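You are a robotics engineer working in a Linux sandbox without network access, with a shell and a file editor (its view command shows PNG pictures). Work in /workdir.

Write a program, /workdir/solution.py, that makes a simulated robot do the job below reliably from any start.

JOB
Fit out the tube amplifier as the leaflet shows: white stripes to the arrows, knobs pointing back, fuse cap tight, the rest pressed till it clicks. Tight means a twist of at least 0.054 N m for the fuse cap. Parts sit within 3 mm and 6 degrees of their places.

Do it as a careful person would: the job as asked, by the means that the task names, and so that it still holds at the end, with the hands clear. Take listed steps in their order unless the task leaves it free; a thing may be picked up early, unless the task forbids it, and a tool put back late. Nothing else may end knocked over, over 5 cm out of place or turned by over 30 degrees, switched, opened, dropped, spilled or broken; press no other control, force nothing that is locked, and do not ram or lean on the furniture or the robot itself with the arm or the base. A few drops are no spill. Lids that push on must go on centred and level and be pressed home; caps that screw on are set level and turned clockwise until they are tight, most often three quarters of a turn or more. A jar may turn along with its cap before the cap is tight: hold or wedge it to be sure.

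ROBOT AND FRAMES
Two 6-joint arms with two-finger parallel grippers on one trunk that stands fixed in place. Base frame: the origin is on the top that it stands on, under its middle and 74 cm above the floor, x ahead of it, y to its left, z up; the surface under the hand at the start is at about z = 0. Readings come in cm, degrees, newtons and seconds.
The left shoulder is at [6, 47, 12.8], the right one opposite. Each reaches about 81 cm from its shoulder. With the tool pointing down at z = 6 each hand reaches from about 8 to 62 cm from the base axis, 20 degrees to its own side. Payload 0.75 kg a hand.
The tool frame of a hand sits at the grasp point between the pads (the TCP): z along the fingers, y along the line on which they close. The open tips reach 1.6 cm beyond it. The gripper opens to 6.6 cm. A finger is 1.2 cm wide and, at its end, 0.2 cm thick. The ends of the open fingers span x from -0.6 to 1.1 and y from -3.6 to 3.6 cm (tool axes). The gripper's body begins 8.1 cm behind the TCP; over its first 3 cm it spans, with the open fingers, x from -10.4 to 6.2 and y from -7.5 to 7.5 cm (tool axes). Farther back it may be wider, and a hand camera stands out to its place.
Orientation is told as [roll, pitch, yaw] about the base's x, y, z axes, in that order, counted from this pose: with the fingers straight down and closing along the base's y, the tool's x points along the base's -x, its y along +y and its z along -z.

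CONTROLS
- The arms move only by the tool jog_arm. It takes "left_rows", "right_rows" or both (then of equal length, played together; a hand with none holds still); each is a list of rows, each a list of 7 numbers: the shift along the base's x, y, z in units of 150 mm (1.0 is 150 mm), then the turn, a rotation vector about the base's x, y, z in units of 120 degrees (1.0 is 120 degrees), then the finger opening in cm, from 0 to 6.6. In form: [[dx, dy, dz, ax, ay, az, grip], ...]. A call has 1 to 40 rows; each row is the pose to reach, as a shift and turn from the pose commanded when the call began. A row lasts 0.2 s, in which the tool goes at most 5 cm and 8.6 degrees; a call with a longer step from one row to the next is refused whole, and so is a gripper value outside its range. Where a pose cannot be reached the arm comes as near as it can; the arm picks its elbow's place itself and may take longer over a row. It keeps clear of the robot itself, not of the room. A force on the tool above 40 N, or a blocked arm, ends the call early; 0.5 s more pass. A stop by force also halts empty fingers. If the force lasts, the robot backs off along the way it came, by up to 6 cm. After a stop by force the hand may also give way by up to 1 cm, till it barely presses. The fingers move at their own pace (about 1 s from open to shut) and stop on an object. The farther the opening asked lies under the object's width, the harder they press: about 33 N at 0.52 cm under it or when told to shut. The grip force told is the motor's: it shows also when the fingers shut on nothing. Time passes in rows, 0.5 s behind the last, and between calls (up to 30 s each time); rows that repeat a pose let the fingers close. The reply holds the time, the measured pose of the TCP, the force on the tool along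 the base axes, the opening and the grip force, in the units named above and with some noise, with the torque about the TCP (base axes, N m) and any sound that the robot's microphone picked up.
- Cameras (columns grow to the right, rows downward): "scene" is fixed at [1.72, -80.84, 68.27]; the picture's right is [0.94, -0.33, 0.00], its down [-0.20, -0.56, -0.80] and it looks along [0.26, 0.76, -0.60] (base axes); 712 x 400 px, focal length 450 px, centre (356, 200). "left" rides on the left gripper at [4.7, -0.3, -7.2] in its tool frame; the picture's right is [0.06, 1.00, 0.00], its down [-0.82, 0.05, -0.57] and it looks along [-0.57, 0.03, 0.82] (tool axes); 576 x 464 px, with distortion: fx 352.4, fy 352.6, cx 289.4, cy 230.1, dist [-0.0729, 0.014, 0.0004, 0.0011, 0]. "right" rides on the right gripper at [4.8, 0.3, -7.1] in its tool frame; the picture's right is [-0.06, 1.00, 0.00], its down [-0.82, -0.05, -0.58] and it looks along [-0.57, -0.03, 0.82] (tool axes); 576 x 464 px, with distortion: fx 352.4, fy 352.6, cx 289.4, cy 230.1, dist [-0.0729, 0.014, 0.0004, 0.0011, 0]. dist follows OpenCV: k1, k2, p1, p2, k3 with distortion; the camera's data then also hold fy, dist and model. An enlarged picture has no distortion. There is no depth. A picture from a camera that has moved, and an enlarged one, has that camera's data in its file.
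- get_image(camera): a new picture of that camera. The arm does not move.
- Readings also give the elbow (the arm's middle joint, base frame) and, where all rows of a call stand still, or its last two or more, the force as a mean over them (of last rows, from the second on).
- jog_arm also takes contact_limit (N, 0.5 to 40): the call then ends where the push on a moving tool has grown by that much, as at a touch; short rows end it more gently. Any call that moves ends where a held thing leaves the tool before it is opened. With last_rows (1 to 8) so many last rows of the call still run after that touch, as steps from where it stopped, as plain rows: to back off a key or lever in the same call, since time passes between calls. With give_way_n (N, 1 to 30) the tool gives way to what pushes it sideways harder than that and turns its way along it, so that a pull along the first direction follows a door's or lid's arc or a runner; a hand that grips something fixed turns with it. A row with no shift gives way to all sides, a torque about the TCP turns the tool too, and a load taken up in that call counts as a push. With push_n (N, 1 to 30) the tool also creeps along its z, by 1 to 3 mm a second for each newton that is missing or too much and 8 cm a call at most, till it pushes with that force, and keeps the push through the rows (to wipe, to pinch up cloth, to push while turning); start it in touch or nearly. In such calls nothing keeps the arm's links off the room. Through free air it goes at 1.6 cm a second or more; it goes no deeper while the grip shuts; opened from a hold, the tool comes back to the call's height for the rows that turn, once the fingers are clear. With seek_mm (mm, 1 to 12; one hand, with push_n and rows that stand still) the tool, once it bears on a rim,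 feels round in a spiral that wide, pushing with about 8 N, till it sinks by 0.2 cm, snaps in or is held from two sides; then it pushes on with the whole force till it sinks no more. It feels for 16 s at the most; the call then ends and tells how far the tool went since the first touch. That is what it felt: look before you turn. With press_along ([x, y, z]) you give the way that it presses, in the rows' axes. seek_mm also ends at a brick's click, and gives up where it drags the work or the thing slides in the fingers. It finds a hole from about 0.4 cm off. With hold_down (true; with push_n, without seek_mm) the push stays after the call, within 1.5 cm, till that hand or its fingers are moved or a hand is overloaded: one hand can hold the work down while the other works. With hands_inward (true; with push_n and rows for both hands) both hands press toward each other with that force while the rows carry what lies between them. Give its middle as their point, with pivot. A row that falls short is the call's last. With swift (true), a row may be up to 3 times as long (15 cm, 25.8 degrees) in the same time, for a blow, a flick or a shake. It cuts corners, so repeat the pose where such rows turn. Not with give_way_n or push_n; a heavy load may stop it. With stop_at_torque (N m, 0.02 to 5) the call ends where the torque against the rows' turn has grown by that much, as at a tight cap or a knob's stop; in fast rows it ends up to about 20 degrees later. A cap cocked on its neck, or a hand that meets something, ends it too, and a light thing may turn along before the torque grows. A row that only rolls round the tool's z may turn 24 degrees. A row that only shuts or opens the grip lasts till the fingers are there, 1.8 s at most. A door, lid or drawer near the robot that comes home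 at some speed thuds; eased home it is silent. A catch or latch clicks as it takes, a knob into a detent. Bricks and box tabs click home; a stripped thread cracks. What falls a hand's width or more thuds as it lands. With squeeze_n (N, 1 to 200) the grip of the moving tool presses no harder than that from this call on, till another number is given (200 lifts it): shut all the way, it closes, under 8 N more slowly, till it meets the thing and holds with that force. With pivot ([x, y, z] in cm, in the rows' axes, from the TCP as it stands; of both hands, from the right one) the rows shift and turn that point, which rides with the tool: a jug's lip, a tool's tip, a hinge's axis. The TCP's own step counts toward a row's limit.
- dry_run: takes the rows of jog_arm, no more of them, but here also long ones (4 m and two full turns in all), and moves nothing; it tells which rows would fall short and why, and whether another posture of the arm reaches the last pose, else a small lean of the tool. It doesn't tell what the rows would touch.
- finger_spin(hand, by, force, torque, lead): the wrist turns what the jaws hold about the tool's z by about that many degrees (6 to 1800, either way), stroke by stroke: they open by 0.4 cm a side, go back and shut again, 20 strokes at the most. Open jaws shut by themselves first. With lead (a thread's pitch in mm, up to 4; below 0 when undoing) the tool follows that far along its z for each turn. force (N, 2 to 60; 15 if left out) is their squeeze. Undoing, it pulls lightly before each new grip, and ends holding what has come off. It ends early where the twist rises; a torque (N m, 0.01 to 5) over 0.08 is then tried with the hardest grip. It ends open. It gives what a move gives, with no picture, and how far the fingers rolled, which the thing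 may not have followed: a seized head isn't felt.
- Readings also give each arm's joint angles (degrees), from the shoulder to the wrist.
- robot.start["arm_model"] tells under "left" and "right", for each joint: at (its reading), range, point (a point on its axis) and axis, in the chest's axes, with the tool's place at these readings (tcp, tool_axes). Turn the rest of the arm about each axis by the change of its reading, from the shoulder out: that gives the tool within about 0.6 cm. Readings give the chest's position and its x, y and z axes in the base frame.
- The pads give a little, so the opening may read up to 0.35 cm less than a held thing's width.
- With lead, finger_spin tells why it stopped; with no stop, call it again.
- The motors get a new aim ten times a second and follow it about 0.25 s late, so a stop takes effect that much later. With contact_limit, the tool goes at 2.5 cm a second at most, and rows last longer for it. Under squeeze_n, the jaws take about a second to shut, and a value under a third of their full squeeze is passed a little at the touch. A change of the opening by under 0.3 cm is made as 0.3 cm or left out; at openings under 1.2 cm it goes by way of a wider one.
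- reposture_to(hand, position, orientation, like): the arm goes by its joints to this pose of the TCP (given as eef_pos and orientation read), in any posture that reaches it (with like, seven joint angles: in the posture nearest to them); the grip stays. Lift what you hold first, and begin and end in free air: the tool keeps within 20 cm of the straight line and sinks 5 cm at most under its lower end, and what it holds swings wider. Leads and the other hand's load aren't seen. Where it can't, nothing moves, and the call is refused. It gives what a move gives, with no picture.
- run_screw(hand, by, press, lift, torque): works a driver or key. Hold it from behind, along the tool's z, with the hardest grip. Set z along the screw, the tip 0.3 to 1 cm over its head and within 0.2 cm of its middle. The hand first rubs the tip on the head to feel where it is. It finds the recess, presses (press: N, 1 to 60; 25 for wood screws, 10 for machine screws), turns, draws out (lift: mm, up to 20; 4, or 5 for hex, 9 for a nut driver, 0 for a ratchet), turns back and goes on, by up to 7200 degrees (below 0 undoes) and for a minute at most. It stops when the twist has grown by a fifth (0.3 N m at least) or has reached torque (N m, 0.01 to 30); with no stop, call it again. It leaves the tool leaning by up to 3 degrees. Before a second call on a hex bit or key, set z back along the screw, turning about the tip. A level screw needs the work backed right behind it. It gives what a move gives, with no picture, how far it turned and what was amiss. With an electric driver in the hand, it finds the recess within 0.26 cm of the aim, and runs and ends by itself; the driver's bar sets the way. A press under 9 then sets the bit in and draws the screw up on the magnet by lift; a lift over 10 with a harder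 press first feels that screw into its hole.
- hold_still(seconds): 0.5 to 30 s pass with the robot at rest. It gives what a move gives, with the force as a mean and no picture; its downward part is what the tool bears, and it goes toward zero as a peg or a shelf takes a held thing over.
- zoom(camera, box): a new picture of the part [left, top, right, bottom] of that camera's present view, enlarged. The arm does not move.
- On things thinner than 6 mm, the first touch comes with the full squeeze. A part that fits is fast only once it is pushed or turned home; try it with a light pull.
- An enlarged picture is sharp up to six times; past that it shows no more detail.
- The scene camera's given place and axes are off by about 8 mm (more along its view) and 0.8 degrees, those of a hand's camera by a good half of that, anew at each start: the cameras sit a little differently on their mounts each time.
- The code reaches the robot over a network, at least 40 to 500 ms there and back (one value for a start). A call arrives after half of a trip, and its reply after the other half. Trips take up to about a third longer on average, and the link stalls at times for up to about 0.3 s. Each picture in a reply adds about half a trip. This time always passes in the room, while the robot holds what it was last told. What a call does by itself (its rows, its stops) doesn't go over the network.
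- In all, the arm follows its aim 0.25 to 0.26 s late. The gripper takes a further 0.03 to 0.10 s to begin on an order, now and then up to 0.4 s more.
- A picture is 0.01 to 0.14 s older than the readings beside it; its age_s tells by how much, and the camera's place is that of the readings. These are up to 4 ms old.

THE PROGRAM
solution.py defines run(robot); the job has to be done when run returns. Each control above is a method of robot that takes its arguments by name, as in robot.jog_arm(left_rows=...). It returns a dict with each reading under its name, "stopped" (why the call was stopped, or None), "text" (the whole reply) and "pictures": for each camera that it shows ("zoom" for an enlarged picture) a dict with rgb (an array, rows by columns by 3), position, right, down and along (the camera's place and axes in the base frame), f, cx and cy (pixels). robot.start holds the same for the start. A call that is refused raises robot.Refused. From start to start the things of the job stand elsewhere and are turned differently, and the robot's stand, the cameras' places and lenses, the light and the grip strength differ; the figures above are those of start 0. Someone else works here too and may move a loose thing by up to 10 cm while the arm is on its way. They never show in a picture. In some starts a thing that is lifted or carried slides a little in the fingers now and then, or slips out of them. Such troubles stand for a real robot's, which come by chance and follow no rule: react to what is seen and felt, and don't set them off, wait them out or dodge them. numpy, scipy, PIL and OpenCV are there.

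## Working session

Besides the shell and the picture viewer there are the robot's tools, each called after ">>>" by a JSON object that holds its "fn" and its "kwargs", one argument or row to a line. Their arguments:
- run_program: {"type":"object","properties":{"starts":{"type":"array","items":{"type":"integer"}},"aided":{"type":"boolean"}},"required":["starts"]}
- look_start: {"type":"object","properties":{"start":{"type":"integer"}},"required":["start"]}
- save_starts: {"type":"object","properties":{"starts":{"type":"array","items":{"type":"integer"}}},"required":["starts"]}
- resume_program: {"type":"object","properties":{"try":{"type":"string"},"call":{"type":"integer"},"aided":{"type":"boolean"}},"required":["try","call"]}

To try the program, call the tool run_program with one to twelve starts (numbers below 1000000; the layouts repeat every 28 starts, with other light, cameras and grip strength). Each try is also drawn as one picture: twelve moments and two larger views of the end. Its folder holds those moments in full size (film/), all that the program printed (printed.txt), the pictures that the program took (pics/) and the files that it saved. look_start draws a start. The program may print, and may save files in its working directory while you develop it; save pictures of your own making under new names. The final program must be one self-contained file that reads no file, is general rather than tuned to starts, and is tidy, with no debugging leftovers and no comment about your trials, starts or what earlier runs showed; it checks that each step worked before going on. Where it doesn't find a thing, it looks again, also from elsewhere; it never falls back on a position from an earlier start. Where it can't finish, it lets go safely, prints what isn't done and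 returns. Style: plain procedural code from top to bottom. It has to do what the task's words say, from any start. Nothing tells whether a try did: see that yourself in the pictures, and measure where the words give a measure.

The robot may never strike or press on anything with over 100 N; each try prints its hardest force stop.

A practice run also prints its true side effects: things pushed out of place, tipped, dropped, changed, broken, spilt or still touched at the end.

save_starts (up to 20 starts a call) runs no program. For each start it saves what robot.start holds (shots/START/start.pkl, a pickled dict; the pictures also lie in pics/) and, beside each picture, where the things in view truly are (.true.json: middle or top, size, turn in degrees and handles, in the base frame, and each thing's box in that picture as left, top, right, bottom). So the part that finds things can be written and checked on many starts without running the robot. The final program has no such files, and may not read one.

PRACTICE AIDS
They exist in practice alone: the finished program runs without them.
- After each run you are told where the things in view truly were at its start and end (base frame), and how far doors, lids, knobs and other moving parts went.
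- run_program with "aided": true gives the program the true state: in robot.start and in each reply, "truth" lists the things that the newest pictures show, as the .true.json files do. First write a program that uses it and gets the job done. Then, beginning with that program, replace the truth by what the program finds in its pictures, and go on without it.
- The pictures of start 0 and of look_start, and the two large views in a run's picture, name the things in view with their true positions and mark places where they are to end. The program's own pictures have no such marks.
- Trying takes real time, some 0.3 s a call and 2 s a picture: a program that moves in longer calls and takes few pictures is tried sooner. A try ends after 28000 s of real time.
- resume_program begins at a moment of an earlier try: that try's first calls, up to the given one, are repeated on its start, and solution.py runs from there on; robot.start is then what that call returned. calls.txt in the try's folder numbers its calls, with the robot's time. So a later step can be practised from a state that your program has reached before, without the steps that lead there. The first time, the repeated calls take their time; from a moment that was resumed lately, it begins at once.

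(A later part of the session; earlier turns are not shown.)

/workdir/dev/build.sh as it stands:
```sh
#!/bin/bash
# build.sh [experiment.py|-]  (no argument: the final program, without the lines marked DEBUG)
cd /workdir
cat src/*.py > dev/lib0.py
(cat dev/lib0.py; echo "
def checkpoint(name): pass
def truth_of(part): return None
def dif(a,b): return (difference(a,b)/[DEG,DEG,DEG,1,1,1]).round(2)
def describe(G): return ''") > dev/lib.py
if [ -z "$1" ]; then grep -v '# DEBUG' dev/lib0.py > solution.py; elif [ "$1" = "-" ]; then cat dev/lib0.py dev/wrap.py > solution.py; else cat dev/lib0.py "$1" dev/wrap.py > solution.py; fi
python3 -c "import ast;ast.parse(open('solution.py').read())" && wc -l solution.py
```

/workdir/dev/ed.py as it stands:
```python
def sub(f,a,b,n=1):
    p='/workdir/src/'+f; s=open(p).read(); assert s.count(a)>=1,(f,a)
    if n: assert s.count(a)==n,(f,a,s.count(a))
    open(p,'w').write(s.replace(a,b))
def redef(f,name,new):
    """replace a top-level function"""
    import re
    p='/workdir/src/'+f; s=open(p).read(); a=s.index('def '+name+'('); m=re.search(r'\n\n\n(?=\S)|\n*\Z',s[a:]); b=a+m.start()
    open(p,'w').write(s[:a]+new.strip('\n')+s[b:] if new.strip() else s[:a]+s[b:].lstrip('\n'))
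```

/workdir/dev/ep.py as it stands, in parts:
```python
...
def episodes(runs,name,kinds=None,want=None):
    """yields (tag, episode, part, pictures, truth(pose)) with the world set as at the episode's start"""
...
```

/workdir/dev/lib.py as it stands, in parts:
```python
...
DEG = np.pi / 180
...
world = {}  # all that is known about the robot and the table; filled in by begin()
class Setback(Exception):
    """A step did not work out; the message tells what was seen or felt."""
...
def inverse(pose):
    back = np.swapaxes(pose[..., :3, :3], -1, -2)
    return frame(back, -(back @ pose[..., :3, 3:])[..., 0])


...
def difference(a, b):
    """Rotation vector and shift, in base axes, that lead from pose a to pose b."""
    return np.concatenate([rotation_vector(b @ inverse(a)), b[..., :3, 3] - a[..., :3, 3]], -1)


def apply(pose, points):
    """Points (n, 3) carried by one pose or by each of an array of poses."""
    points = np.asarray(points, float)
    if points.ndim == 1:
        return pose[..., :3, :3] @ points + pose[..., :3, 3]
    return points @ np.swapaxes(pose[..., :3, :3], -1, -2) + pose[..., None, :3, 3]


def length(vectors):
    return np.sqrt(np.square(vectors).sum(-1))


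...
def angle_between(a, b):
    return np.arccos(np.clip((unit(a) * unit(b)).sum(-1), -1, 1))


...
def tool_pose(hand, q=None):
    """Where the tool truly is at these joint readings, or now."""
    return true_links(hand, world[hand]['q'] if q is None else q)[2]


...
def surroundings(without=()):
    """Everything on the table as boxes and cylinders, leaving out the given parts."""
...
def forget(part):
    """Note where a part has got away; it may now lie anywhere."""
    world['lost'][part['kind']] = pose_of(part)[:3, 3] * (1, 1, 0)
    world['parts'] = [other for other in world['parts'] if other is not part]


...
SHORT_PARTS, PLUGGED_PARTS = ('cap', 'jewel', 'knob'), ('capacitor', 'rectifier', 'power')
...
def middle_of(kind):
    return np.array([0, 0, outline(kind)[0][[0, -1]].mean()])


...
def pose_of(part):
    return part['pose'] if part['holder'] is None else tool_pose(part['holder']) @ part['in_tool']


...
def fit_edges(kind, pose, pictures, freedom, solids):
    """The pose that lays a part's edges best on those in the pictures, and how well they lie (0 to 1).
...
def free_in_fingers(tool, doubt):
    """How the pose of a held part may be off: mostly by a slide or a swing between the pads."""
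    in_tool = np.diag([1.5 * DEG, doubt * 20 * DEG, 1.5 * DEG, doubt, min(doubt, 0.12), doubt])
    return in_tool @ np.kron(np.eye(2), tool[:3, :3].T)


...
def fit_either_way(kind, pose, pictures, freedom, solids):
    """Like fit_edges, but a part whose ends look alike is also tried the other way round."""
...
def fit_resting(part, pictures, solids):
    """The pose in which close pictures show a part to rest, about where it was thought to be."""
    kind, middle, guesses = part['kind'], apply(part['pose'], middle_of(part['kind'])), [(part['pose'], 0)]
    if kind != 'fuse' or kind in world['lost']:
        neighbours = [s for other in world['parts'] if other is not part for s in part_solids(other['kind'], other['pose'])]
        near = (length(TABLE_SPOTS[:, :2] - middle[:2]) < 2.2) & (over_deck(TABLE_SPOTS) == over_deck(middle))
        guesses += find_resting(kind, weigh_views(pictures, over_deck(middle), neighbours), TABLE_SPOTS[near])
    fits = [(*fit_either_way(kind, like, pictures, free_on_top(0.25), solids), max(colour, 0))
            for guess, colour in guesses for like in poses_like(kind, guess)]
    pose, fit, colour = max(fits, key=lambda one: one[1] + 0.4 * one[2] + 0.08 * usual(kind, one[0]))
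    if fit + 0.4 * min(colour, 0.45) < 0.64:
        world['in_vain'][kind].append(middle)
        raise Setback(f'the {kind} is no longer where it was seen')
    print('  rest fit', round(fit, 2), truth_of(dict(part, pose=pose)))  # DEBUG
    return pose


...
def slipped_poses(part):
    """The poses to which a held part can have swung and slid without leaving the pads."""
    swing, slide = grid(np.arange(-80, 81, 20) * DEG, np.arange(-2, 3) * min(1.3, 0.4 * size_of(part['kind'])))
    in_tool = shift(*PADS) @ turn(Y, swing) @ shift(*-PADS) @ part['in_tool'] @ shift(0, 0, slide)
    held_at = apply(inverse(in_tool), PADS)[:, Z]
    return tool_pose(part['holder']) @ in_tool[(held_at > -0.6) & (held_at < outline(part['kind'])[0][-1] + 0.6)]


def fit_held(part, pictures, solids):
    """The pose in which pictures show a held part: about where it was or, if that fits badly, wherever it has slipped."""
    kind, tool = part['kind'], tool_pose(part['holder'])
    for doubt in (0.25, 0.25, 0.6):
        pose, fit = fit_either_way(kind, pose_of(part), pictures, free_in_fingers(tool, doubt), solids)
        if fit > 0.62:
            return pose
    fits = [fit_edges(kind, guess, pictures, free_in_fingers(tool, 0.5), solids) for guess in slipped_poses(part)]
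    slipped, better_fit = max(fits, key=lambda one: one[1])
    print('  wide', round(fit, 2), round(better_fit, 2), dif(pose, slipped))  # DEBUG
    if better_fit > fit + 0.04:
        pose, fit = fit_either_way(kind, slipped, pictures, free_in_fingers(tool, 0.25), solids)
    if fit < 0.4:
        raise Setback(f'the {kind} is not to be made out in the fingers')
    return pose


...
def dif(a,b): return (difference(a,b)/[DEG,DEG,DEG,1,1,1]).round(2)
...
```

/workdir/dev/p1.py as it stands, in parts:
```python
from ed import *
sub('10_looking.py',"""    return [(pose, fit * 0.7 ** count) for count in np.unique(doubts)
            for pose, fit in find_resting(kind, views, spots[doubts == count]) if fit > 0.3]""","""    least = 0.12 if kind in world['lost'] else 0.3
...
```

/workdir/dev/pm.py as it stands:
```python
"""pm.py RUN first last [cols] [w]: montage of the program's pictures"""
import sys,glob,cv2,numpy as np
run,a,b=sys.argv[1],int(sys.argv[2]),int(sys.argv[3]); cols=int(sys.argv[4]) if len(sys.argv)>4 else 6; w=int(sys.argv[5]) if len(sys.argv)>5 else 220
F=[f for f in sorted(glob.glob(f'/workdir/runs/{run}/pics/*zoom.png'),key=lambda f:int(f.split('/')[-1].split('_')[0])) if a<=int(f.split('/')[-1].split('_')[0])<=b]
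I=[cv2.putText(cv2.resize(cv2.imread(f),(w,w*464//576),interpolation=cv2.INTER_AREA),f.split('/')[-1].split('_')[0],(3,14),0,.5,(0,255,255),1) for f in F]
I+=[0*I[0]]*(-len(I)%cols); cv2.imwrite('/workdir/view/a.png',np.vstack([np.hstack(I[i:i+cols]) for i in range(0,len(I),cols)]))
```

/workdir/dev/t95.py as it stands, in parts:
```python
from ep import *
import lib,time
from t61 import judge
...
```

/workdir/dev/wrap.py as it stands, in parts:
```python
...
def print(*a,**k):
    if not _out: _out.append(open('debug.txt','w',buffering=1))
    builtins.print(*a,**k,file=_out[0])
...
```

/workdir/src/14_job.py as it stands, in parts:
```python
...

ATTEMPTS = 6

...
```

```bash
cd /workdir/dev; cat > /tmp/p4.py <<'EOF'
from ed import *
redef('10_looking.py','fit_held','''def fit_held(part, pictures, solids):
    """The pose in which pictures show a held part: about where it was or, if that fits badly, wherever it has slipped."""
    kind, tool = part['kind'], tool_pose(part['holder'])
    pose, fit = fit_either_way(kind, pose_of(part), pictures, free_in_fingers(tool, 0.25), solids)
    if fit < (0.72 if kind in SHORT_PARTS else 0.62):
        fits = [fit_edges(kind, guess, pictures, free_in_fingers(tool, 0.5), solids) for guess in slipped_poses(part)]
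        slipped, better_fit = max(fits, key=lambda one: one[1] - 0.02 * length(difference(pose_of(part), one[0])))
        print('  wide', round(fit, 2), round(better_fit, 2), dif(pose, slipped))  # DEBUG
        if better_fit > fit + 0.03:
            pose, fit = fit_either_way(kind, slipped, pictures, free_in_fingers(tool, 0.25), solids)
    if fit < 0.4:
        raise Setback(f'the {kind} is not to be made out in the fingers')
    return pose
''')
sub('10_looking.py',"""        world['in_vain'][kind].append(middle)
        raise""","""        world['in_vain'][kind].append(middle)
        if part['in_tool'] is not None or len(world['in_vain'][kind]) > 1:  # it may have toppled and rolled off
            forget(part)
        raise""")
EOF
PYTHONPATH=. python3 /tmp/p4.py; cd ..; dev/build.sh; grep -n "def difference" -A6 src/01_geometry.py; cd dev; cat > t121.py <<'EOF'
from ep import *
import lib,time
lib.print=lambda *a:W.append(a[1:3])
n=0
for tag,e,part,P,truth in episodes(sys.argv[1],'measure_held'):
    P=P[:3]; kind=part['kind']
    if len(P)<3: continue
    holder=part['holder']; tool=tool_pose(holder,P[-1]['stance'][holder][0]); world[holder]['q']=P[-1]['stance'][holder][0]
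    for p in P: p['pose']=tool@inverse(tool_pose(holder,p['stance'][holder][0]))@p['pose']
    W=[]; S=surroundings(); n+=1
    try: pose=fit_held(part,P,S)
    except Setback as x: print(tag,x); continue
    e['end']=P[-1]['call']; tr=truth(kind,pose); after=tool@e['after'][e['index'][0]]['in_tool'] if not e['error'] else pose
    d=length(apply(after,middle_of(kind))-apply(pose,middle_of(kind))); a=angle_between(after[:3,2],pose[:3,2])/DEG
    bad=tr and (length(tr[0])>.4 or abs(tr[1]-np.arccos(pose[2,2])/DEG)>5)
    if bad or d>.15 or a>4: print(tag,kind,W,tr,f'tilt {np.arccos(pose[2,2])/DEG:.0f} vs run {d:.2f} {a:.0f}',flush=True)
print(n)
EOF
sed -i 's/^import lib,time/import lib,time,sys/' t121.py
(OMP_NUM_THREADS=1 timeout 570 python3 t121.py "055_start260 055_start3" > /tmp/a.txt 2>&1 & OMP_NUM_THREADS=1 timeout 570 python3 t121.py "055_start268 055_start12" > /tmp/b.txt 2>&1; wait); cat /tmp/a.txt /tmp/b.txt | sed 's/np.float[0-9]*//g; s/array//'
```

```text
2567 solution.py
70:def difference(a, b):
71-    """Rotation vector and shift, in base axes, that lead from pose a to pose b."""
72-    return np.concatenate([rotation_vector(b @ inverse(a)), b[..., :3, 3] - a[..., :3, 3]], -1)
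73-
74-
75-def apply(pose, points):
76-    """Points (n, 3) carried by one pose or by each of an array of poses."""
055/3:503 preamp [] (([ 0.13, -0.04,  0.01]), 98, 41) tilt 83 vs run 0.02 0
055/3:690 shield [((0.38), (0.68))] (([ 0.06, -0.06,  0.04]), 81, 89) tilt 80 vs run 0.91 21
055/3:1283 jewel [((0.69), (0.84))] (([ 0.05, -0.04,  0.08]), 50, 70) tilt 50 vs run 0.11 54
50
055/12:527 preamp [((0.59), (0.77))] (([0.01, 0.09, 0.02]), 31, 62) tilt 31 vs run 0.47 11
055/12:906 cap [((0.49), (0.69))] (([-0.17, -0.19, -0.22]), 39, 35) tilt 45 vs run 0.04 3
055/12:1225 jewel [((0.69), (0.81))] (([0.18, 0.01, 0.03]), 59, 91) tilt 60 vs run 0.29 71
56
```

```bash
cd /workdir; sed -i 's/^ATTEMPTS = 6/ATTEMPTS = 8/' src/14_job.py; dev/build.sh; python3 dev/lint.py | tail -3; cp -r src backup/src_15; cp solution.py backup/final_15.py; grep -c DEBUG solution.py; rm -rf runs/054_*/pics; df -h /workdir | tail -1
```

```text
2567 solution.py
{'misses', 'leaflet', 'block', 'in_vain', 'clicked', 'fixtures', 'parts', 'berth', 'grasps', 'marks', 'robot', 'tried', 'passes', 'back', 'chassis', 'calibrated', 'lost'}
long lines >130: 0 >120: 27 max 124 prints ["print(f'{name}: {setback}')", "print('Not done: ' + ', '.join(kind for kind, _, _ in left_t"]
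no docstring 35 of 211
0
/dev/vda        252G  4.0G   78G   5% /
```

>>> {"fn": "run_program", "kwargs": {
  "starts": [270,271,272,273,274,275,276,277,278,279]
}}

```text
start 270: the program ran to its end; ended at 2793 s after 1151 calls; force stops 0; side effects: none; picture: runs/056_start270/film.png
truly, at the start (base frame, cm): amplifier chassis middle [27.2, -5.2, 5.9], turned -89.0 degrees; filter capacitor middle [33.5, 42.9, 1.8], turned -67.0 degrees; brown-based rectifier tube middle [44.8, 34.9, 2.1], turned 60.0 degrees; black-based power tube middle [43.8, 3.7, 1.6], turned -113.0 degrees; black-based power tube middle [15.0, 31.4, 1.6], turned -128.0 degrees; small preamp tube middle [38.8, 15.6, 1.0], turned -7.0 degrees; small preamp tube middle [19.8, 25.4, 1.0], turned -149.0 degrees; tube shield middle [11.6, -13.9, 1.4], turned 90.0 degrees; tube shield middle [34.8, -26.0, 1.4], turned 7.0 degrees; fuse cap middle [23.8, -35.7, 1.4], turned 169.0 degrees; pilot lamp jewel middle [31.2, -35.2, 0.9], turned 74.0 degrees; pointer knob middle [23.0, -26.3, 1.0], turned -89.0 degrees; pointer knob middle [17.1, -32.4, 1.0], turned 108.0 degrees; drilled tube block middle [31.4, 24.3, 1.0], turned -90.0 degrees; amplifier leaflet middle [62.5, 1.1, 13.3], turned -89.0 degrees
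truly, at the end (base frame, cm): amplifier chassis middle [27.2, -5.2, 5.9], turned -89.0 degrees; filter capacitor middle [34.2, -15.0, 9.5], turned -89.0 degrees; brown-based rectifier tube middle [27.3, -18.0, 11.3], turned -89.0 degrees; black-based power tube middle [27.1, -11.2, 10.1], turned -89.0 degrees; black-based power tube middle [27.0, -4.8, 10.1], turned -88.0 degrees; small preamp tube middle [26.8, 7.6, 8.1], turned -13.0 degrees; small preamp tube middle [26.9, 1.6, 8.1], turned -41.0 degrees; tube shield middle [26.8, 7.6, 8.2], turned 166.0 degrees; tube shield middle [26.9, 1.6, 8.2], turned -179.0 degrees; fuse cap middle [20.6, -16.5, 7.4], turned 54.0 degrees; pilot lamp jewel middle [20.5, -9.3, 6.3], turned 133.0 degrees; pointer knob middle [20.5, -1.3, 6.6], turned -89.0 degrees; pointer knob middle [20.4, 6.2, 6.6], turned -89.0 degrees; drilled tube block middle [31.3, 24.4, 1.0], turned -90.0 degrees
All parts are fitted.

start 271: the program ran to its end; ended at 3716 s after 1572 calls; force stops 0; side effects: none; picture: runs/056_start271/film.png
truly, at the start (base frame, cm): amplifier chassis middle [32.7, 10.0, 5.9], turned 89.0 degrees; glass fuse middle [26.9, 38.0, 2.0], turned -89.0 degrees; filter capacitor middle [46.7, 13.8, 1.8], turned -176.0 degrees; brown-based rectifier tube middle [12.3, 25.1, 2.1], turned -158.0 degrees; black-based power tube middle [49.8, 7.1, 1.6], turned 106.0 degrees; black-based power tube middle [23.7, 52.3, 1.6], turned 65.0 degrees; small preamp tube middle [49.6, 28.6, 1.0], turned -148.0 degrees; small preamp tube middle [46.2, 23.6, 1.0], turned -144.0 degrees; tube shield middle [15.2, 9.3, 1.4], turned -45.0 degrees; tube shield middle [40.9, -22.7, 1.4], turned -88.0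 degrees; fuse cap middle [26.8, -12.0, 1.4], turned -177.0 degrees; pilot lamp jewel middle [49.6, -14.3, 0.9], turned 93.0 degrees; pointer knob middle [51.4, -5.0, 1.0], turned 130.0 degrees; pointer knob middle [30.4, -17.3, 1.0], turned 65.0 degrees; drilled tube block middle [34.4, 38.1, 1.0], turned -89.0 degrees; amplifier leaflet middle [65.7, 8.5, 13.3], turned -88.0 degrees
truly, at the end (base frame, cm): amplifier chassis middle [32.7, 10.0, 5.9], turned 89.0 degrees; filter capacitor middle [26.1, 20.1, 9.6], turned 87.0 degrees; brown-based rectifier tube middle [33.2, 22.8, 11.3], turned 89.0 degrees; black-based power tube middle [33.0, 16.0, 10.1], turned 89.0 degrees; black-based power tube middle [32.9, 9.6, 10.1], turned 87.0 degrees; tube shield middle [32.7, 3.2, 8.2], turned 13.0 degrees; tube shield middle [32.6, -2.8, 8.2], turned -61.0 degrees; fuse cap middle [39.7, 21.0, 7.4], turned 159.0 degrees; pilot lamp jewel middle [39.6, 13.8, 6.3], turned 107.0 degrees; pointer knob middle [39.2, 5.9, 6.6], turned 88.0 degrees; pointer knob middle [39.0, -1.6, 6.6], turned 89.0 degrees; drilled tube block middle [34.4, 38.1, 1.0], turned -89.0 degrees
capacitor: the capacitor is no longer where it was seen
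capacitor: it stood askew
All parts are fitted.

start 272: the program ran to its end; ended at 3384 s after 1396 calls; force stops 0; side effects: none; picture: runs/056_start272/film.png
truly, at the start (base frame, cm): amplifier chassis middle [19.1, -3.6, 5.9], turned 100.0 degrees; filter capacitor middle [23.3, 39.4, 1.8], turned -67.0 degrees; brown-based rectifier tube middle [11.7, 24.8, 2.1], turned 117.0 degrees; black-based power tube middle [51.9, 24.5, 1.6], turned -137.0 degrees; black-based power tube middle [41.9, 18.5, 1.6], turned 158.0 degrees; small preamp tube middle [40.2, 7.3, 1.0], turned -178.0 degrees; small preamp tube middle [17.7, 21.3, 1.0], turned 155.0 degrees; tube shield middle [26.5, -36.5, 1.4], turned -162.0 degrees; tube shield middle [37.0, -9.5, 1.4], turned 172.0 degrees; pilot lamp jewel middle [38.0, -1.1, 0.9], turned 140.0 degrees; pointer knob middle [42.6, -20.1, 1.0], turned -76.0 degrees; pointer knob middle [5.5, -30.0, 1.0], turned -169.0 degrees; drilled tube block middle [29.0, 24.5, 1.0], turned -90.0 degrees; amplifier leaflet middle [56.7, -3.7, 13.3], turned -91.0 degrees
truly, at the end (base frame, cm): amplifier chassis middle [19.1, -3.6, 5.9], turned 100.0 degrees; filter capacitor middle [10.6, 5.1, 9.5], turned 102.0 degrees; brown-based rectifier tube middle [17.1, 9.1, 11.3], turned 101.0 degrees; black-based power tube middle [19.3, -3.9, 10.1], turned 100.0 degrees; black-based power tube middle [18.2, 2.4, 10.1], turned 100.0 degrees; tube shield middle [20.4, -10.2, 8.2], turned 174.0 degrees; tube shield middle [21.4, -16.1, 8.2], turned -65.0 degrees; fuse cap middle [23.9, 8.6, 7.4], turned 85.0 degrees; pilot lamp jewel middle [25.1, 1.5, 6.3], turned -97.0 degrees; pointer knob middle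 [27.5, -13.8, 6.6], turned 100.0 degrees; pointer knob middle [26.2, -6.4, 6.6], turned 99.0 degrees; drilled tube block middle [29.0, 24.5, 1.0], turned -90.0 degrees
power: the power slipped out of the fingers
All parts are fitted.

start 273: the program ran to its end; ended at 2983 s after 1253 calls; force stops 0; side effects: none; picture: runs/056_start273/film.png
truly, at the start (base frame, cm): amplifier chassis middle [38.8, -8.4, 5.9], turned -92.0 degrees; filter capacitor middle [13.6, 17.3, 1.8], turned 94.0 degrees; brown-based rectifier tube middle [19.6, 5.5, 2.1], turned -68.0 degrees; black-based power tube middle [27.1, 34.2, 1.6], turned 117.0 degrees; black-based power tube middle [7.2, 28.2, 1.6], turned 130.0 degrees; small preamp tube middle [45.0, 20.0, 1.0], turned -8.0 degrees; small preamp tube middle [43.8, 27.9, 1.0], turned 1.0 degrees; tube shield middle [23.7, -36.2, 1.4], turned -155.0 degrees; tube shield middle [38.9, -46.7, 1.4], turned 14.0 degrees; fuse cap middle [15.2, -36.3, 1.4], turned 152.0 degrees; pilot lamp jewel middle [13.1, -17.4, 0.9], turned -173.0 degrees; pointer knob middle [41.8, -31.6, 1.0], turned -70.0 degrees; pointer knob middle [31.7, -33.4, 1.0], turned -147.0 degrees; drilled tube block middle [34.0, 19.5, 1.0], turned -90.0 degrees; amplifier leaflet middle [64.2, -20.2, 13.3], turned -84.0 degrees
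truly, at the end (base frame, cm): amplifier chassis middle [38.8, -8.4, 5.9], turned -92.0 degrees; filter capacitor middle [45.3, -18.6, 9.5], turned -92.0 degrees; brown-based rectifier tube middle [38.1, -21.2, 11.3], turned -92.0 degrees; black-based power tube middle [38.6, -8.0, 10.1], turned -93.0 degrees; black-based power tube middle [38.3, -14.4, 10.1], turned -94.0 degrees; small preamp tube middle [38.8, -1.6, 8.1], turned 19.0 degrees; tube shield middle [38.8, -1.6, 8.2], turned 27.0 degrees; tube shield middle [39.0, 4.4, 8.2], turned 178.0 degrees; fuse cap middle [31.6, -19.3, 7.4], turned 135.0 degrees; pilot lamp jewel middle [31.8, -12.1, 6.3], turned 75.0 degrees; pointer knob middle [32.3, -4.1, 6.6], turned -92.0 degrees; pointer knob middle [32.6, 3.4, 6.6], turned -90.0 degrees; drilled tube block middle [34.0, 19.5, 1.0], turned -90.0 degrees
shield: the left arm cannot go straight there
All parts are fitted.

start 274: the program ran to its end; ended at 3178 s after 1267 calls; force stops 0; side effects: none; picture: runs/056_start274/film.png
truly, at the start (base frame, cm): amplifier chassis middle [35.6, -0.8, 5.9], turned 178.0 degrees; glass fuse middle [26.5, 19.5, 2.0], turned -90.0 degrees; filter capacitor middle [11.7, 15.1, 1.8], turned -31.0 degrees; brown-based rectifier tube middle [49.5, 15.2, 2.1], turned 61.0 degrees; black-based power tube middle [45.7, 33.3, 1.6], turned -63.0 degrees; black-based power tube middle [31.0, 33.8, 1.6], turned -85.0 degrees; small preamp tube middle [47.2, 23.1, 1.0], turned 112.0 degrees; small preamp tube middle [25.7, 39.3, 1.0], turned 87.0 degrees; tube shield middle [29.1, -18.9, 1.4], turned 119.0 degrees; tube shield middle [15.4, -16.3, 1.4], turned -12.0 degrees; fuse cap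 middle [32.1, -40.5, 1.4], turned 126.0 degrees; pilot lamp jewel middle [50.9, -25.5, 0.9], turned 129.0 degrees; pointer knob middle [36.6, -25.5, 1.0], turned 149.0 degrees; pointer knob middle [34.3, -48.6, 1.0], turned 148.0 degrees; drilled tube block middle [34.0, 19.5, 1.0], turned -90.0 degrees; amplifier leaflet middle [66.9, -7.0, 13.3], turned -91.0 degrees
truly, at the end (base frame, cm): amplifier chassis middle [35.6, -0.8, 5.9], turned 178.0 degrees; filter capacitor middle [25.4, -7.3, 9.5], turned 178.0 degrees; brown-based rectifier tube middle [22.8, -0.2, 11.3], turned 179.0 degrees; black-based power tube middle [36.0, -0.6, 10.1], turned 177.0 degrees; black-based power tube middle [29.6, -0.4, 10.1], turned 177.0 degrees; small preamp tube middle [42.4, -0.8, 8.1], turned 88.0 degrees; tube shield middle [42.4, -0.8, 8.2], turned 178.0 degrees; tube shield middle [48.4, -1.0, 8.2], turned -91.0 degrees; fuse cap middle [24.6, 6.3, 7.4], turned -101.0 degrees; pilot lamp jewel middle [31.8, 6.1, 6.3], turned -46.0 degrees; pointer knob middle [39.8, 5.7, 6.6], turned 178.0 degrees; pointer knob middle [47.3, 5.4, 6.6], turned 178.0 degrees; drilled tube block middle [33.9, 19.5, 1.0], turned -90.0 degrees
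jewel: the jewel is not where it was
All parts are fitted.

start 275: the program ran to its end; ended at 3240 s after 1249 calls; force stops 0; side effects: none; picture: runs/056_start275/film.png
truly, at the start (base frame, cm): amplifier chassis middle [31.3, 2.8, 5.9], turned -91.0 degrees; glass fuse middle [30.3, 32.8, 2.0], turned -93.0 degrees; filter capacitor middle [22.2, 38.1, 1.7], turned 86.0 degrees; brown-based rectifier tube middle [10.5, 17.0, 2.1], turned -172.0 degrees; black-based power tube middle [48.6, 42.9, 1.9], turned 111.0 degrees; black-based power tube middle [47.5, 2.2, 1.6], turned -44.0 degrees; small preamp tube middle [29.3, 43.3, 1.1], turned -2.0 degrees; small preamp tube middle [48.8, 22.9, 1.0], turned 62.0 degrees; tube shield middle [39.0, -23.7, 1.4], turned -82.0 degrees; tube shield middle [48.7, -16.0, 1.4], turned 165.0 degrees; fuse cap middle [19.5, -34.7, 1.4], turned -50.0 degrees; pilot lamp jewel middle [31.9, -22.1, 0.9], turned 26.0 degrees; pointer knob middle [15.6, -9.6, 1.0], turned -116.0 degrees; drilled tube block middle [37.8, 32.4, 1.0], turned -93.0 degrees; amplifier leaflet middle [65.5, 3.4, 13.3], turned -96.0 degrees
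truly, at the end (base frame, cm): amplifier chassis middle [31.3, 2.8, 5.9], turned -91.0 degrees; filter capacitor middle [37.9, -7.3, 9.5], turned -91.0 degrees; brown-based rectifier tube middle [30.8, -10.0, 11.3], turned -92.0 degrees; black-based power tube middle [31.1, 3.2, 10.1], turned -92.0 degrees; black-based power tube middle [31.0, -3.2, 10.1], turned -92.0 degrees; small preamp tube middle [31.2, 9.6, 8.1], turned 162.0 degrees; tube shield middle [31.2, 9.6, 8.2], turned -167.0 degrees; tube shield middle [31.3, 15.6, 8.2], turned 105.0 degrees; fuse cap middle [24.2, -8.2, 7.4], turned 180.0 degrees; pilot lamp jewel middle [24.4, -1.0, 6.3], turned 141.0 degrees; pointer knob middle [24.8, 7.0, 6.6], turned -91.0 degrees; pointer knob middle [24.9, 14.5, 6.6], turned -91.0 degrees; drilled tube block middle [37.8, 32.4, 1.0], turned -93.0 degrees
All parts are fitted.

start 276: the program ran to its end; ended at 3019 s after 1214 calls; force stops 0; side effects: none; picture: runs/056_start276/film.png
truly, at the start (base frame, cm): amplifier chassis middle [32.5, 2.0, 5.9], turned -90.0 degrees; filter capacitor middle [14.7, 33.2, 1.8], turned -30.0 degrees; brown-based rectifier tube middle [53.8, 38.0, 2.1], turned 21.0 degrees; black-based power tube middle [21.7, 29.5, 1.6], turned -179.0 degrees; black-based power tube middle [47.3, 6.7, 1.6], turned 7.0 degrees; small preamp tube middle [27.2, 42.2, 1.0], turned 89.0 degrees; small preamp tube middle [25.5, 21.1, 1.0], turned 3.0 degrees; tube shield middle [17.7, -31.5, 1.4], turned 173.0 degrees; tube shield middle [14.4, -7.6, 1.4], turned -34.0 degrees; fuse cap middle [45.4, -40.8, 1.4], turned -22.0 degrees; pilot lamp jewel middle [30.7, -34.8, 0.9], turned -116.0 degrees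; pointer knob middle [37.7, -17.6, 1.0], turned 158.0 degrees; pointer knob middle [30.7, -23.4, 1.0], turned 102.0 degrees; drilled tube block middle [34.0, 29.5, 1.0], turned -90.0 degrees; amplifier leaflet middle [64.7, 5.8, 13.3], turned -91.0 degrees
truly, at the end (base frame, cm): amplifier chassis middle [32.5, 2.0, 5.9], turned -90.0 degrees; filter capacitor middle [39.3, -8.0, 9.5], turned -92.0 degrees; brown-based rectifier tube middle [32.3, -10.8, 11.3], turned -91.0 degrees; black-based power tube middle [32.3, 2.4, 10.1], turned -90.0 degrees; black-based power tube middle [32.3, -4.0, 10.1], turned -91.0 degrees; small preamp tube middle [32.3, 8.8, 8.1], turned -15.0 degrees; tube shield middle [32.3, 14.8, 8.2], turned -30.0 degrees; tube shield middle [32.3, 8.8, 8.2], turned 180.0 degrees; fuse cap middle [25.7, -9.2, 7.4], turned -15.0 degrees; pilot lamp jewel middle [25.7, -2.0, 6.3], turned -156.0 degrees; pointer knob middle [25.9, 6.0, 6.6], turned -90.0 degrees; pointer knob middle [25.9, 13.5, 6.6], turned -89.0 degrees; drilled tube block middle [33.9, 29.5, 1.0], turned -90.0 degrees
All parts are fitted.

start 277: the program ran to its end; ended at 4316 s after 1584 calls; force stops 0; side effects: none; picture: runs/056_start277/film.png
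truly, at the start (base frame, cm): amplifier chassis middle [30.2, 13.4, 5.9], turned -91.0 degrees; filter capacitor middle [21.9, 54.8, 1.8], turned 106.0 degrees; brown-based rectifier tube middle [48.3, 18.9, 2.1], turned -7.0 degrees; black-based power tube middle [48.7, 25.9, 1.6], turned 76.0 degrees; black-based power tube middle [27.9, 52.0, 1.6], turned -90.0 degrees; small preamp tube middle [41.6, 47.7, 1.0], turned 153.0 degrees; small preamp tube middle [18.6, 38.9, 1.0], turned 87.0 degrees; tube shield middle [7.1, -10.2, 1.4], turned -174.0 degrees; tube shield middle [48.0, 1.7, 1.4], turned -71.0 degrees; fuse cap middle [16.2, 5.8, 1.4], turned -103.0 degrees; pilot lamp jewel middle [22.0, -18.9, 0.9], turned 84.0 degrees; pointer knob middle [33.4, -13.0, 1.0], turned -44.0 degrees; pointer knob middle [18.4, -13.7, 1.0], turned 107.0 degrees; drilled tube block middle [29.5, 38.5, 1.0], turned -90.0 degrees; amplifier leaflet middle [66.0, 8.9, 13.3], turned -86.0 degrees
truly, at the end (base frame, cm): amplifier chassis middle [30.2, 13.4, 5.9], turned -91.0 degrees; filter capacitor middle [36.7, 3.2, 9.5], turned -94.0 degrees; brown-based rectifier tube middle [29.7, 0.6, 11.3], turned -92.0 degrees; black-based power tube middle [30.0, 13.8, 10.1], turned -92.0 degrees; black-based power tube middle [29.8, 7.4, 10.1], turned -92.0 degrees; tube shield middle [30.3, 26.2, 8.2], turned 103.0 degrees; tube shield middle [30.1, 20.2, 8.2], turned 164.0 degrees; fuse cap middle [23.1, 2.3, 7.4], turned 18.0 degrees; pilot lamp jewel middle [23.3, 9.5, 6.3], turned 3.0 degrees; pointer knob middle [23.7, 17.5, 6.6], turned -91.0 degrees; pointer knob middle [23.8, 25.0, 6.6], turned -93.0 degrees; drilled tube block middle [29.4, 38.5, 1.0],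 turned -91.0 degrees
getting ready: the pictures of the chassis do not fit together
shield: the shield is no longer where it was seen
All parts are fitted.

start 278: the program ran to its end; ended at 2769 s after 1174 calls; force stops 0; side effects: none; picture: runs/056_start278/film.png
truly, at the start (base frame, cm): amplifier chassis middle [20.1, -8.5, 5.9], turned -92.0 degrees; filter capacitor middle [45.7, 21.6, 1.8], turned -179.0 degrees; brown-based rectifier tube middle [51.5, 14.5, 2.1], turned -166.0 degrees; black-based power tube middle [36.4, 8.1, 1.6], turned -107.0 degrees; black-based power tube middle [42.2, -14.1, 1.6], turned 23.0 degrees; small preamp tube middle [26.0, 33.3, 1.0], turned 19.0 degrees; small preamp tube middle [44.2, -8.5, 1.0], turned -49.0 degrees; tube shield middle [38.0, -30.5, 1.4], turned 19.0 degrees; tube shield middle [7.4, -29.3, 1.4], turned 164.0 degrees; fuse cap middle [54.9, -42.4, 1.4], turned 157.0 degrees; pilot lamp jewel middle [35.4, -23.4, 0.9], turned -150.0 degrees; pointer knob middle [39.7, -4.0, 1.0], turned -111.0 degrees; pointer knob middle [24.0, -43.0, 1.0], turned -99.0 degrees; drilled tube block middle [31.5, 21.3, 1.0], turned -106.0 degrees; amplifier leaflet middle [65.2, -15.2, 13.3], turned -89.0 degrees
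truly, at the end (base frame, cm): amplifier chassis middle [20.1, -8.5, 5.9], turned -92.0 degrees; filter capacitor middle [26.6, -18.8, 9.5], turned -93.0 degrees; brown-based rectifier tube middle [19.4, -21.3, 11.3], turned -92.0 degrees; black-based power tube middle [19.9, -8.1, 10.1], turned -89.0 degrees; black-based power tube middle [19.7, -14.5, 10.1], turned -93.0 degrees; small preamp tube middle [20.1, -1.7, 8.1], turned 161.0 degrees; tube shield middle [20.4, 4.3, 8.2], turned 102.0 degrees; tube shield middle [20.1, -1.7, 8.2], turned 178.0 degrees; fuse cap middle [12.9, -19.5, 7.4], turned -165.0 degrees; pilot lamp jewel middle [13.2, -12.3, 6.3], turned 82.0 degrees; pointer knob middle [13.9, 3.2, 6.6], turned -92.0 degrees; drilled tube block middle [31.5, 21.3, 1.0], turned -106.0 degrees
All parts are fitted.

start 279: the program ran to its end; ended at 3102 s after 1228 calls; force stops 0; side effects: none; picture: runs/056_start279/film.png
truly, at the start (base frame, cm): amplifier chassis middle [18.8, -3.7, 5.9], turned -94.0 degrees; filter capacitor middle [28.2, 35.7, 1.8], turned 91.0 degrees; brown-based rectifier tube middle [3.5, 26.6, 2.1], turned -127.0 degrees; black-based power tube middle [36.6, 14.4, 1.6], turned 98.0 degrees; black-based power tube middle [35.7, 2.0, 1.6], turned -166.0 degrees; small preamp tube middle [37.0, 22.0, 1.0], turned -35.0 degrees; tube shield middle [11.3, -34.3, 1.4], turned 5.0 degrees; tube shield middle [30.7, -25.6, 1.4], turned 46.0 degrees; fuse cap middle [29.7, -35.8, 1.4], turned -87.0 degrees; pilot lamp jewel middle [25.3, -43.0, 0.9], turned 5.0 degrees; pointer knob middle [2.3, -22.4, 1.0], turned -121.0 degrees; pointer knob middle [9.3, -26.2, 1.0], turned 57.0 degrees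; drilled tube block middle [24.0, 24.5, 1.0], turned -90.0 degrees; amplifier leaflet middle [55.4, 8.0, 13.3], turned -86.0 degrees
truly, at the end (base frame, cm): amplifier chassis middle [18.8, -3.7, 5.9], turned -94.0 degrees; filter capacitor middle [24.9, -14.2, 9.5], turned -95.0 degrees; brown-based rectifier tube middle [17.6, -16.5, 11.3], turned -93.0 degrees; black-based power tube middle [18.6, -3.3, 10.1], turned -94.0 degrees; black-based power tube middle [18.2, -9.7, 10.1], turned -98.0 degrees; small preamp tube middle [19.1, 3.1, 8.1], turned -94.0 degrees; tube shield middle [19.1, 3.1, 8.2], turned -19.0 degrees; tube shield middle [19.6, 9.0, 8.2], turned 101.0 degrees; fuse cap middle [11.2, -14.4, 7.4], turned -120.0 degrees; pilot lamp jewel middle [11.7, -7.2, 6.3], turned -119.0 degrees; pointer knob middle [13.1, 8.2, 6.6], turned -94.0 degrees; pointer knob middle [12.5, 0.7, 6.6], turned -94.0 degrees; drilled tube block middle [24.0, 24.5, 1.0], turned -90.0 degrees
All parts are fitted.
```

```bash
cd /workdir; ls runs/056_start271/film runs/056_start278/film | tr '\n' ' '; ls runs/056_start271/pics | grep zoom.png | sed 's/_zoom.png//' | sort -n | tail -24 | tr '\n' ' '; tail -3 runs/056_start271/calls.txt; grep -h "pop" runs/*/debug.txt | cut -c1-200 | head
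```

```text
runs/056_start271/film: 00_0s.png 01_58s.png 02_161s.png 03_309s.png 04_517s.png 05_995s.png 06_1234s.png 07_1693s.png 08_2090s.png 09_2576s.png 10_3510s.png 11_3716s.png  runs/056_start278/film: 00_0s.png 01_57s.png 02_138s.png 03_262s.png 04_411s.png 05_628s.png 06_963s.png 07_1192s.png 08_1471s.png 09_1809s.png 10_2343s.png 11_2769s.png 1497 1500 1516 1520 1521 1538 1540 1543 1559 1561 1562 1586 1590 1592 1597 1601 1620 1624 1626 1630 1633 1636 1639 1642 1570 3707.4 s jog_arm
1571 3709.6 s jog_arm
1572 3715.8 s jog_arm
  [930 jog_arm] None heard: pop
  [251 jog_arm] None heard: pop
  [255 jog_arm] None heard: pop
  [238 jog_arm] None heard: pop
  [273 jog_arm] None heard: pop
  [375 jog_arm] None heard: pop
  [255 jog_arm] None heard: pop
```

View /workdir/runs/056_start278/film.png

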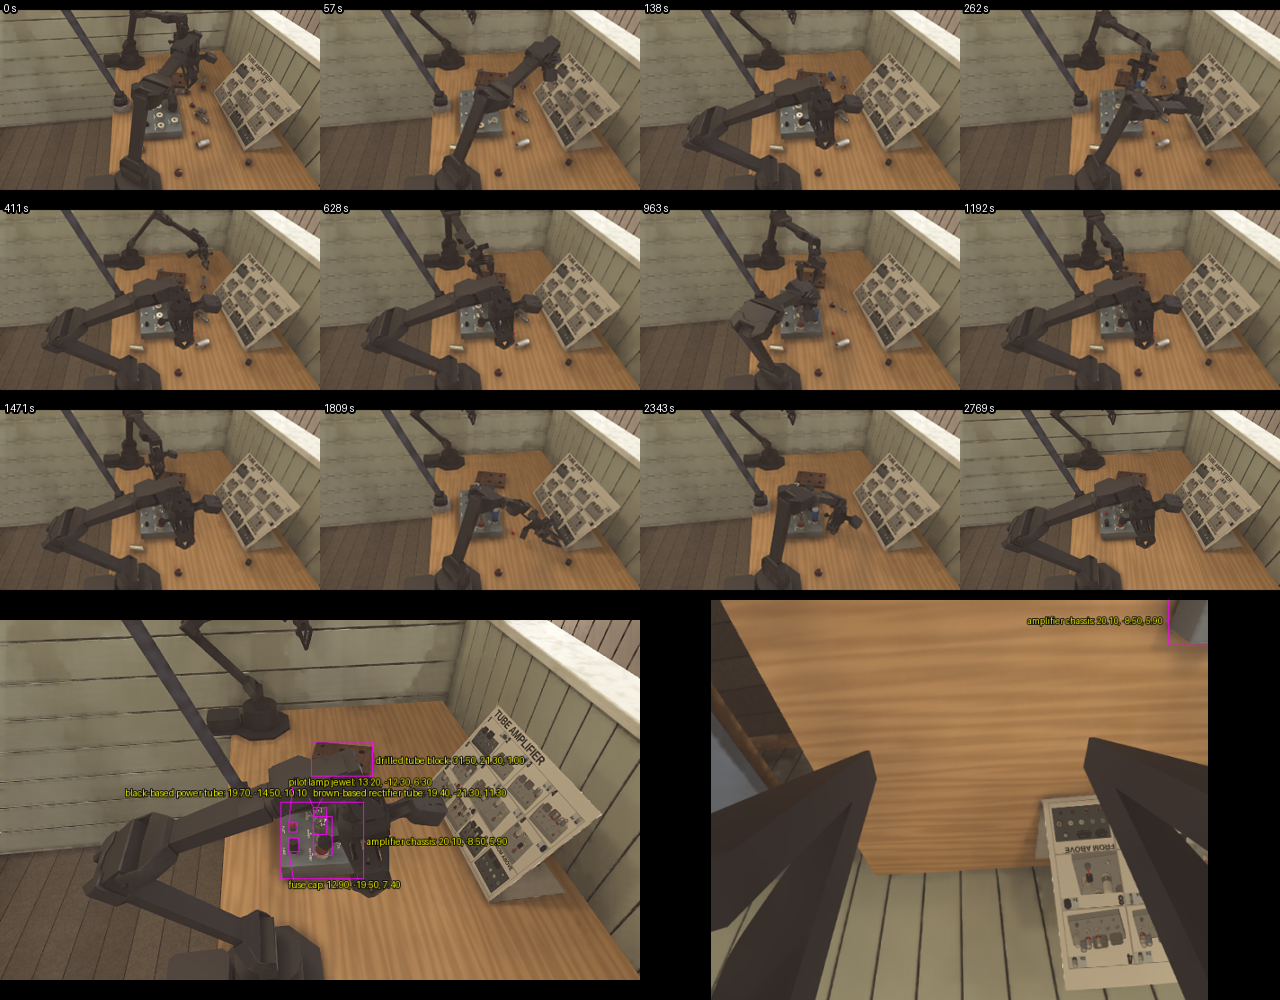

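```bash
cd /workdir; ls runs/056_start278/pics | grep zoom.png | sed 's/_zoom.png//' | sort -n | tail -24 | tr '\n' ' '; rm -f view/a.png view/b.png; python3 dev/pm.py 056_start278 1120 1300 7 200; mv view/a.png view/b.png; python3 dev/pm.py 056_start271 1585 1700 7 200; python3 -c "
import cv2,numpy as np
cv2.imwrite('view/a.png',np.vstack([cv2.imread('view/b.png'),cv2.imread('view/a.png')]))"
```

```text
1093 1096 1099 1113 1118 1119 1147 1149 1154 1156 1159 1175 1181 1182 1208 1211 1213 1218 1220 1224 1226 1232 1235 1239 
```

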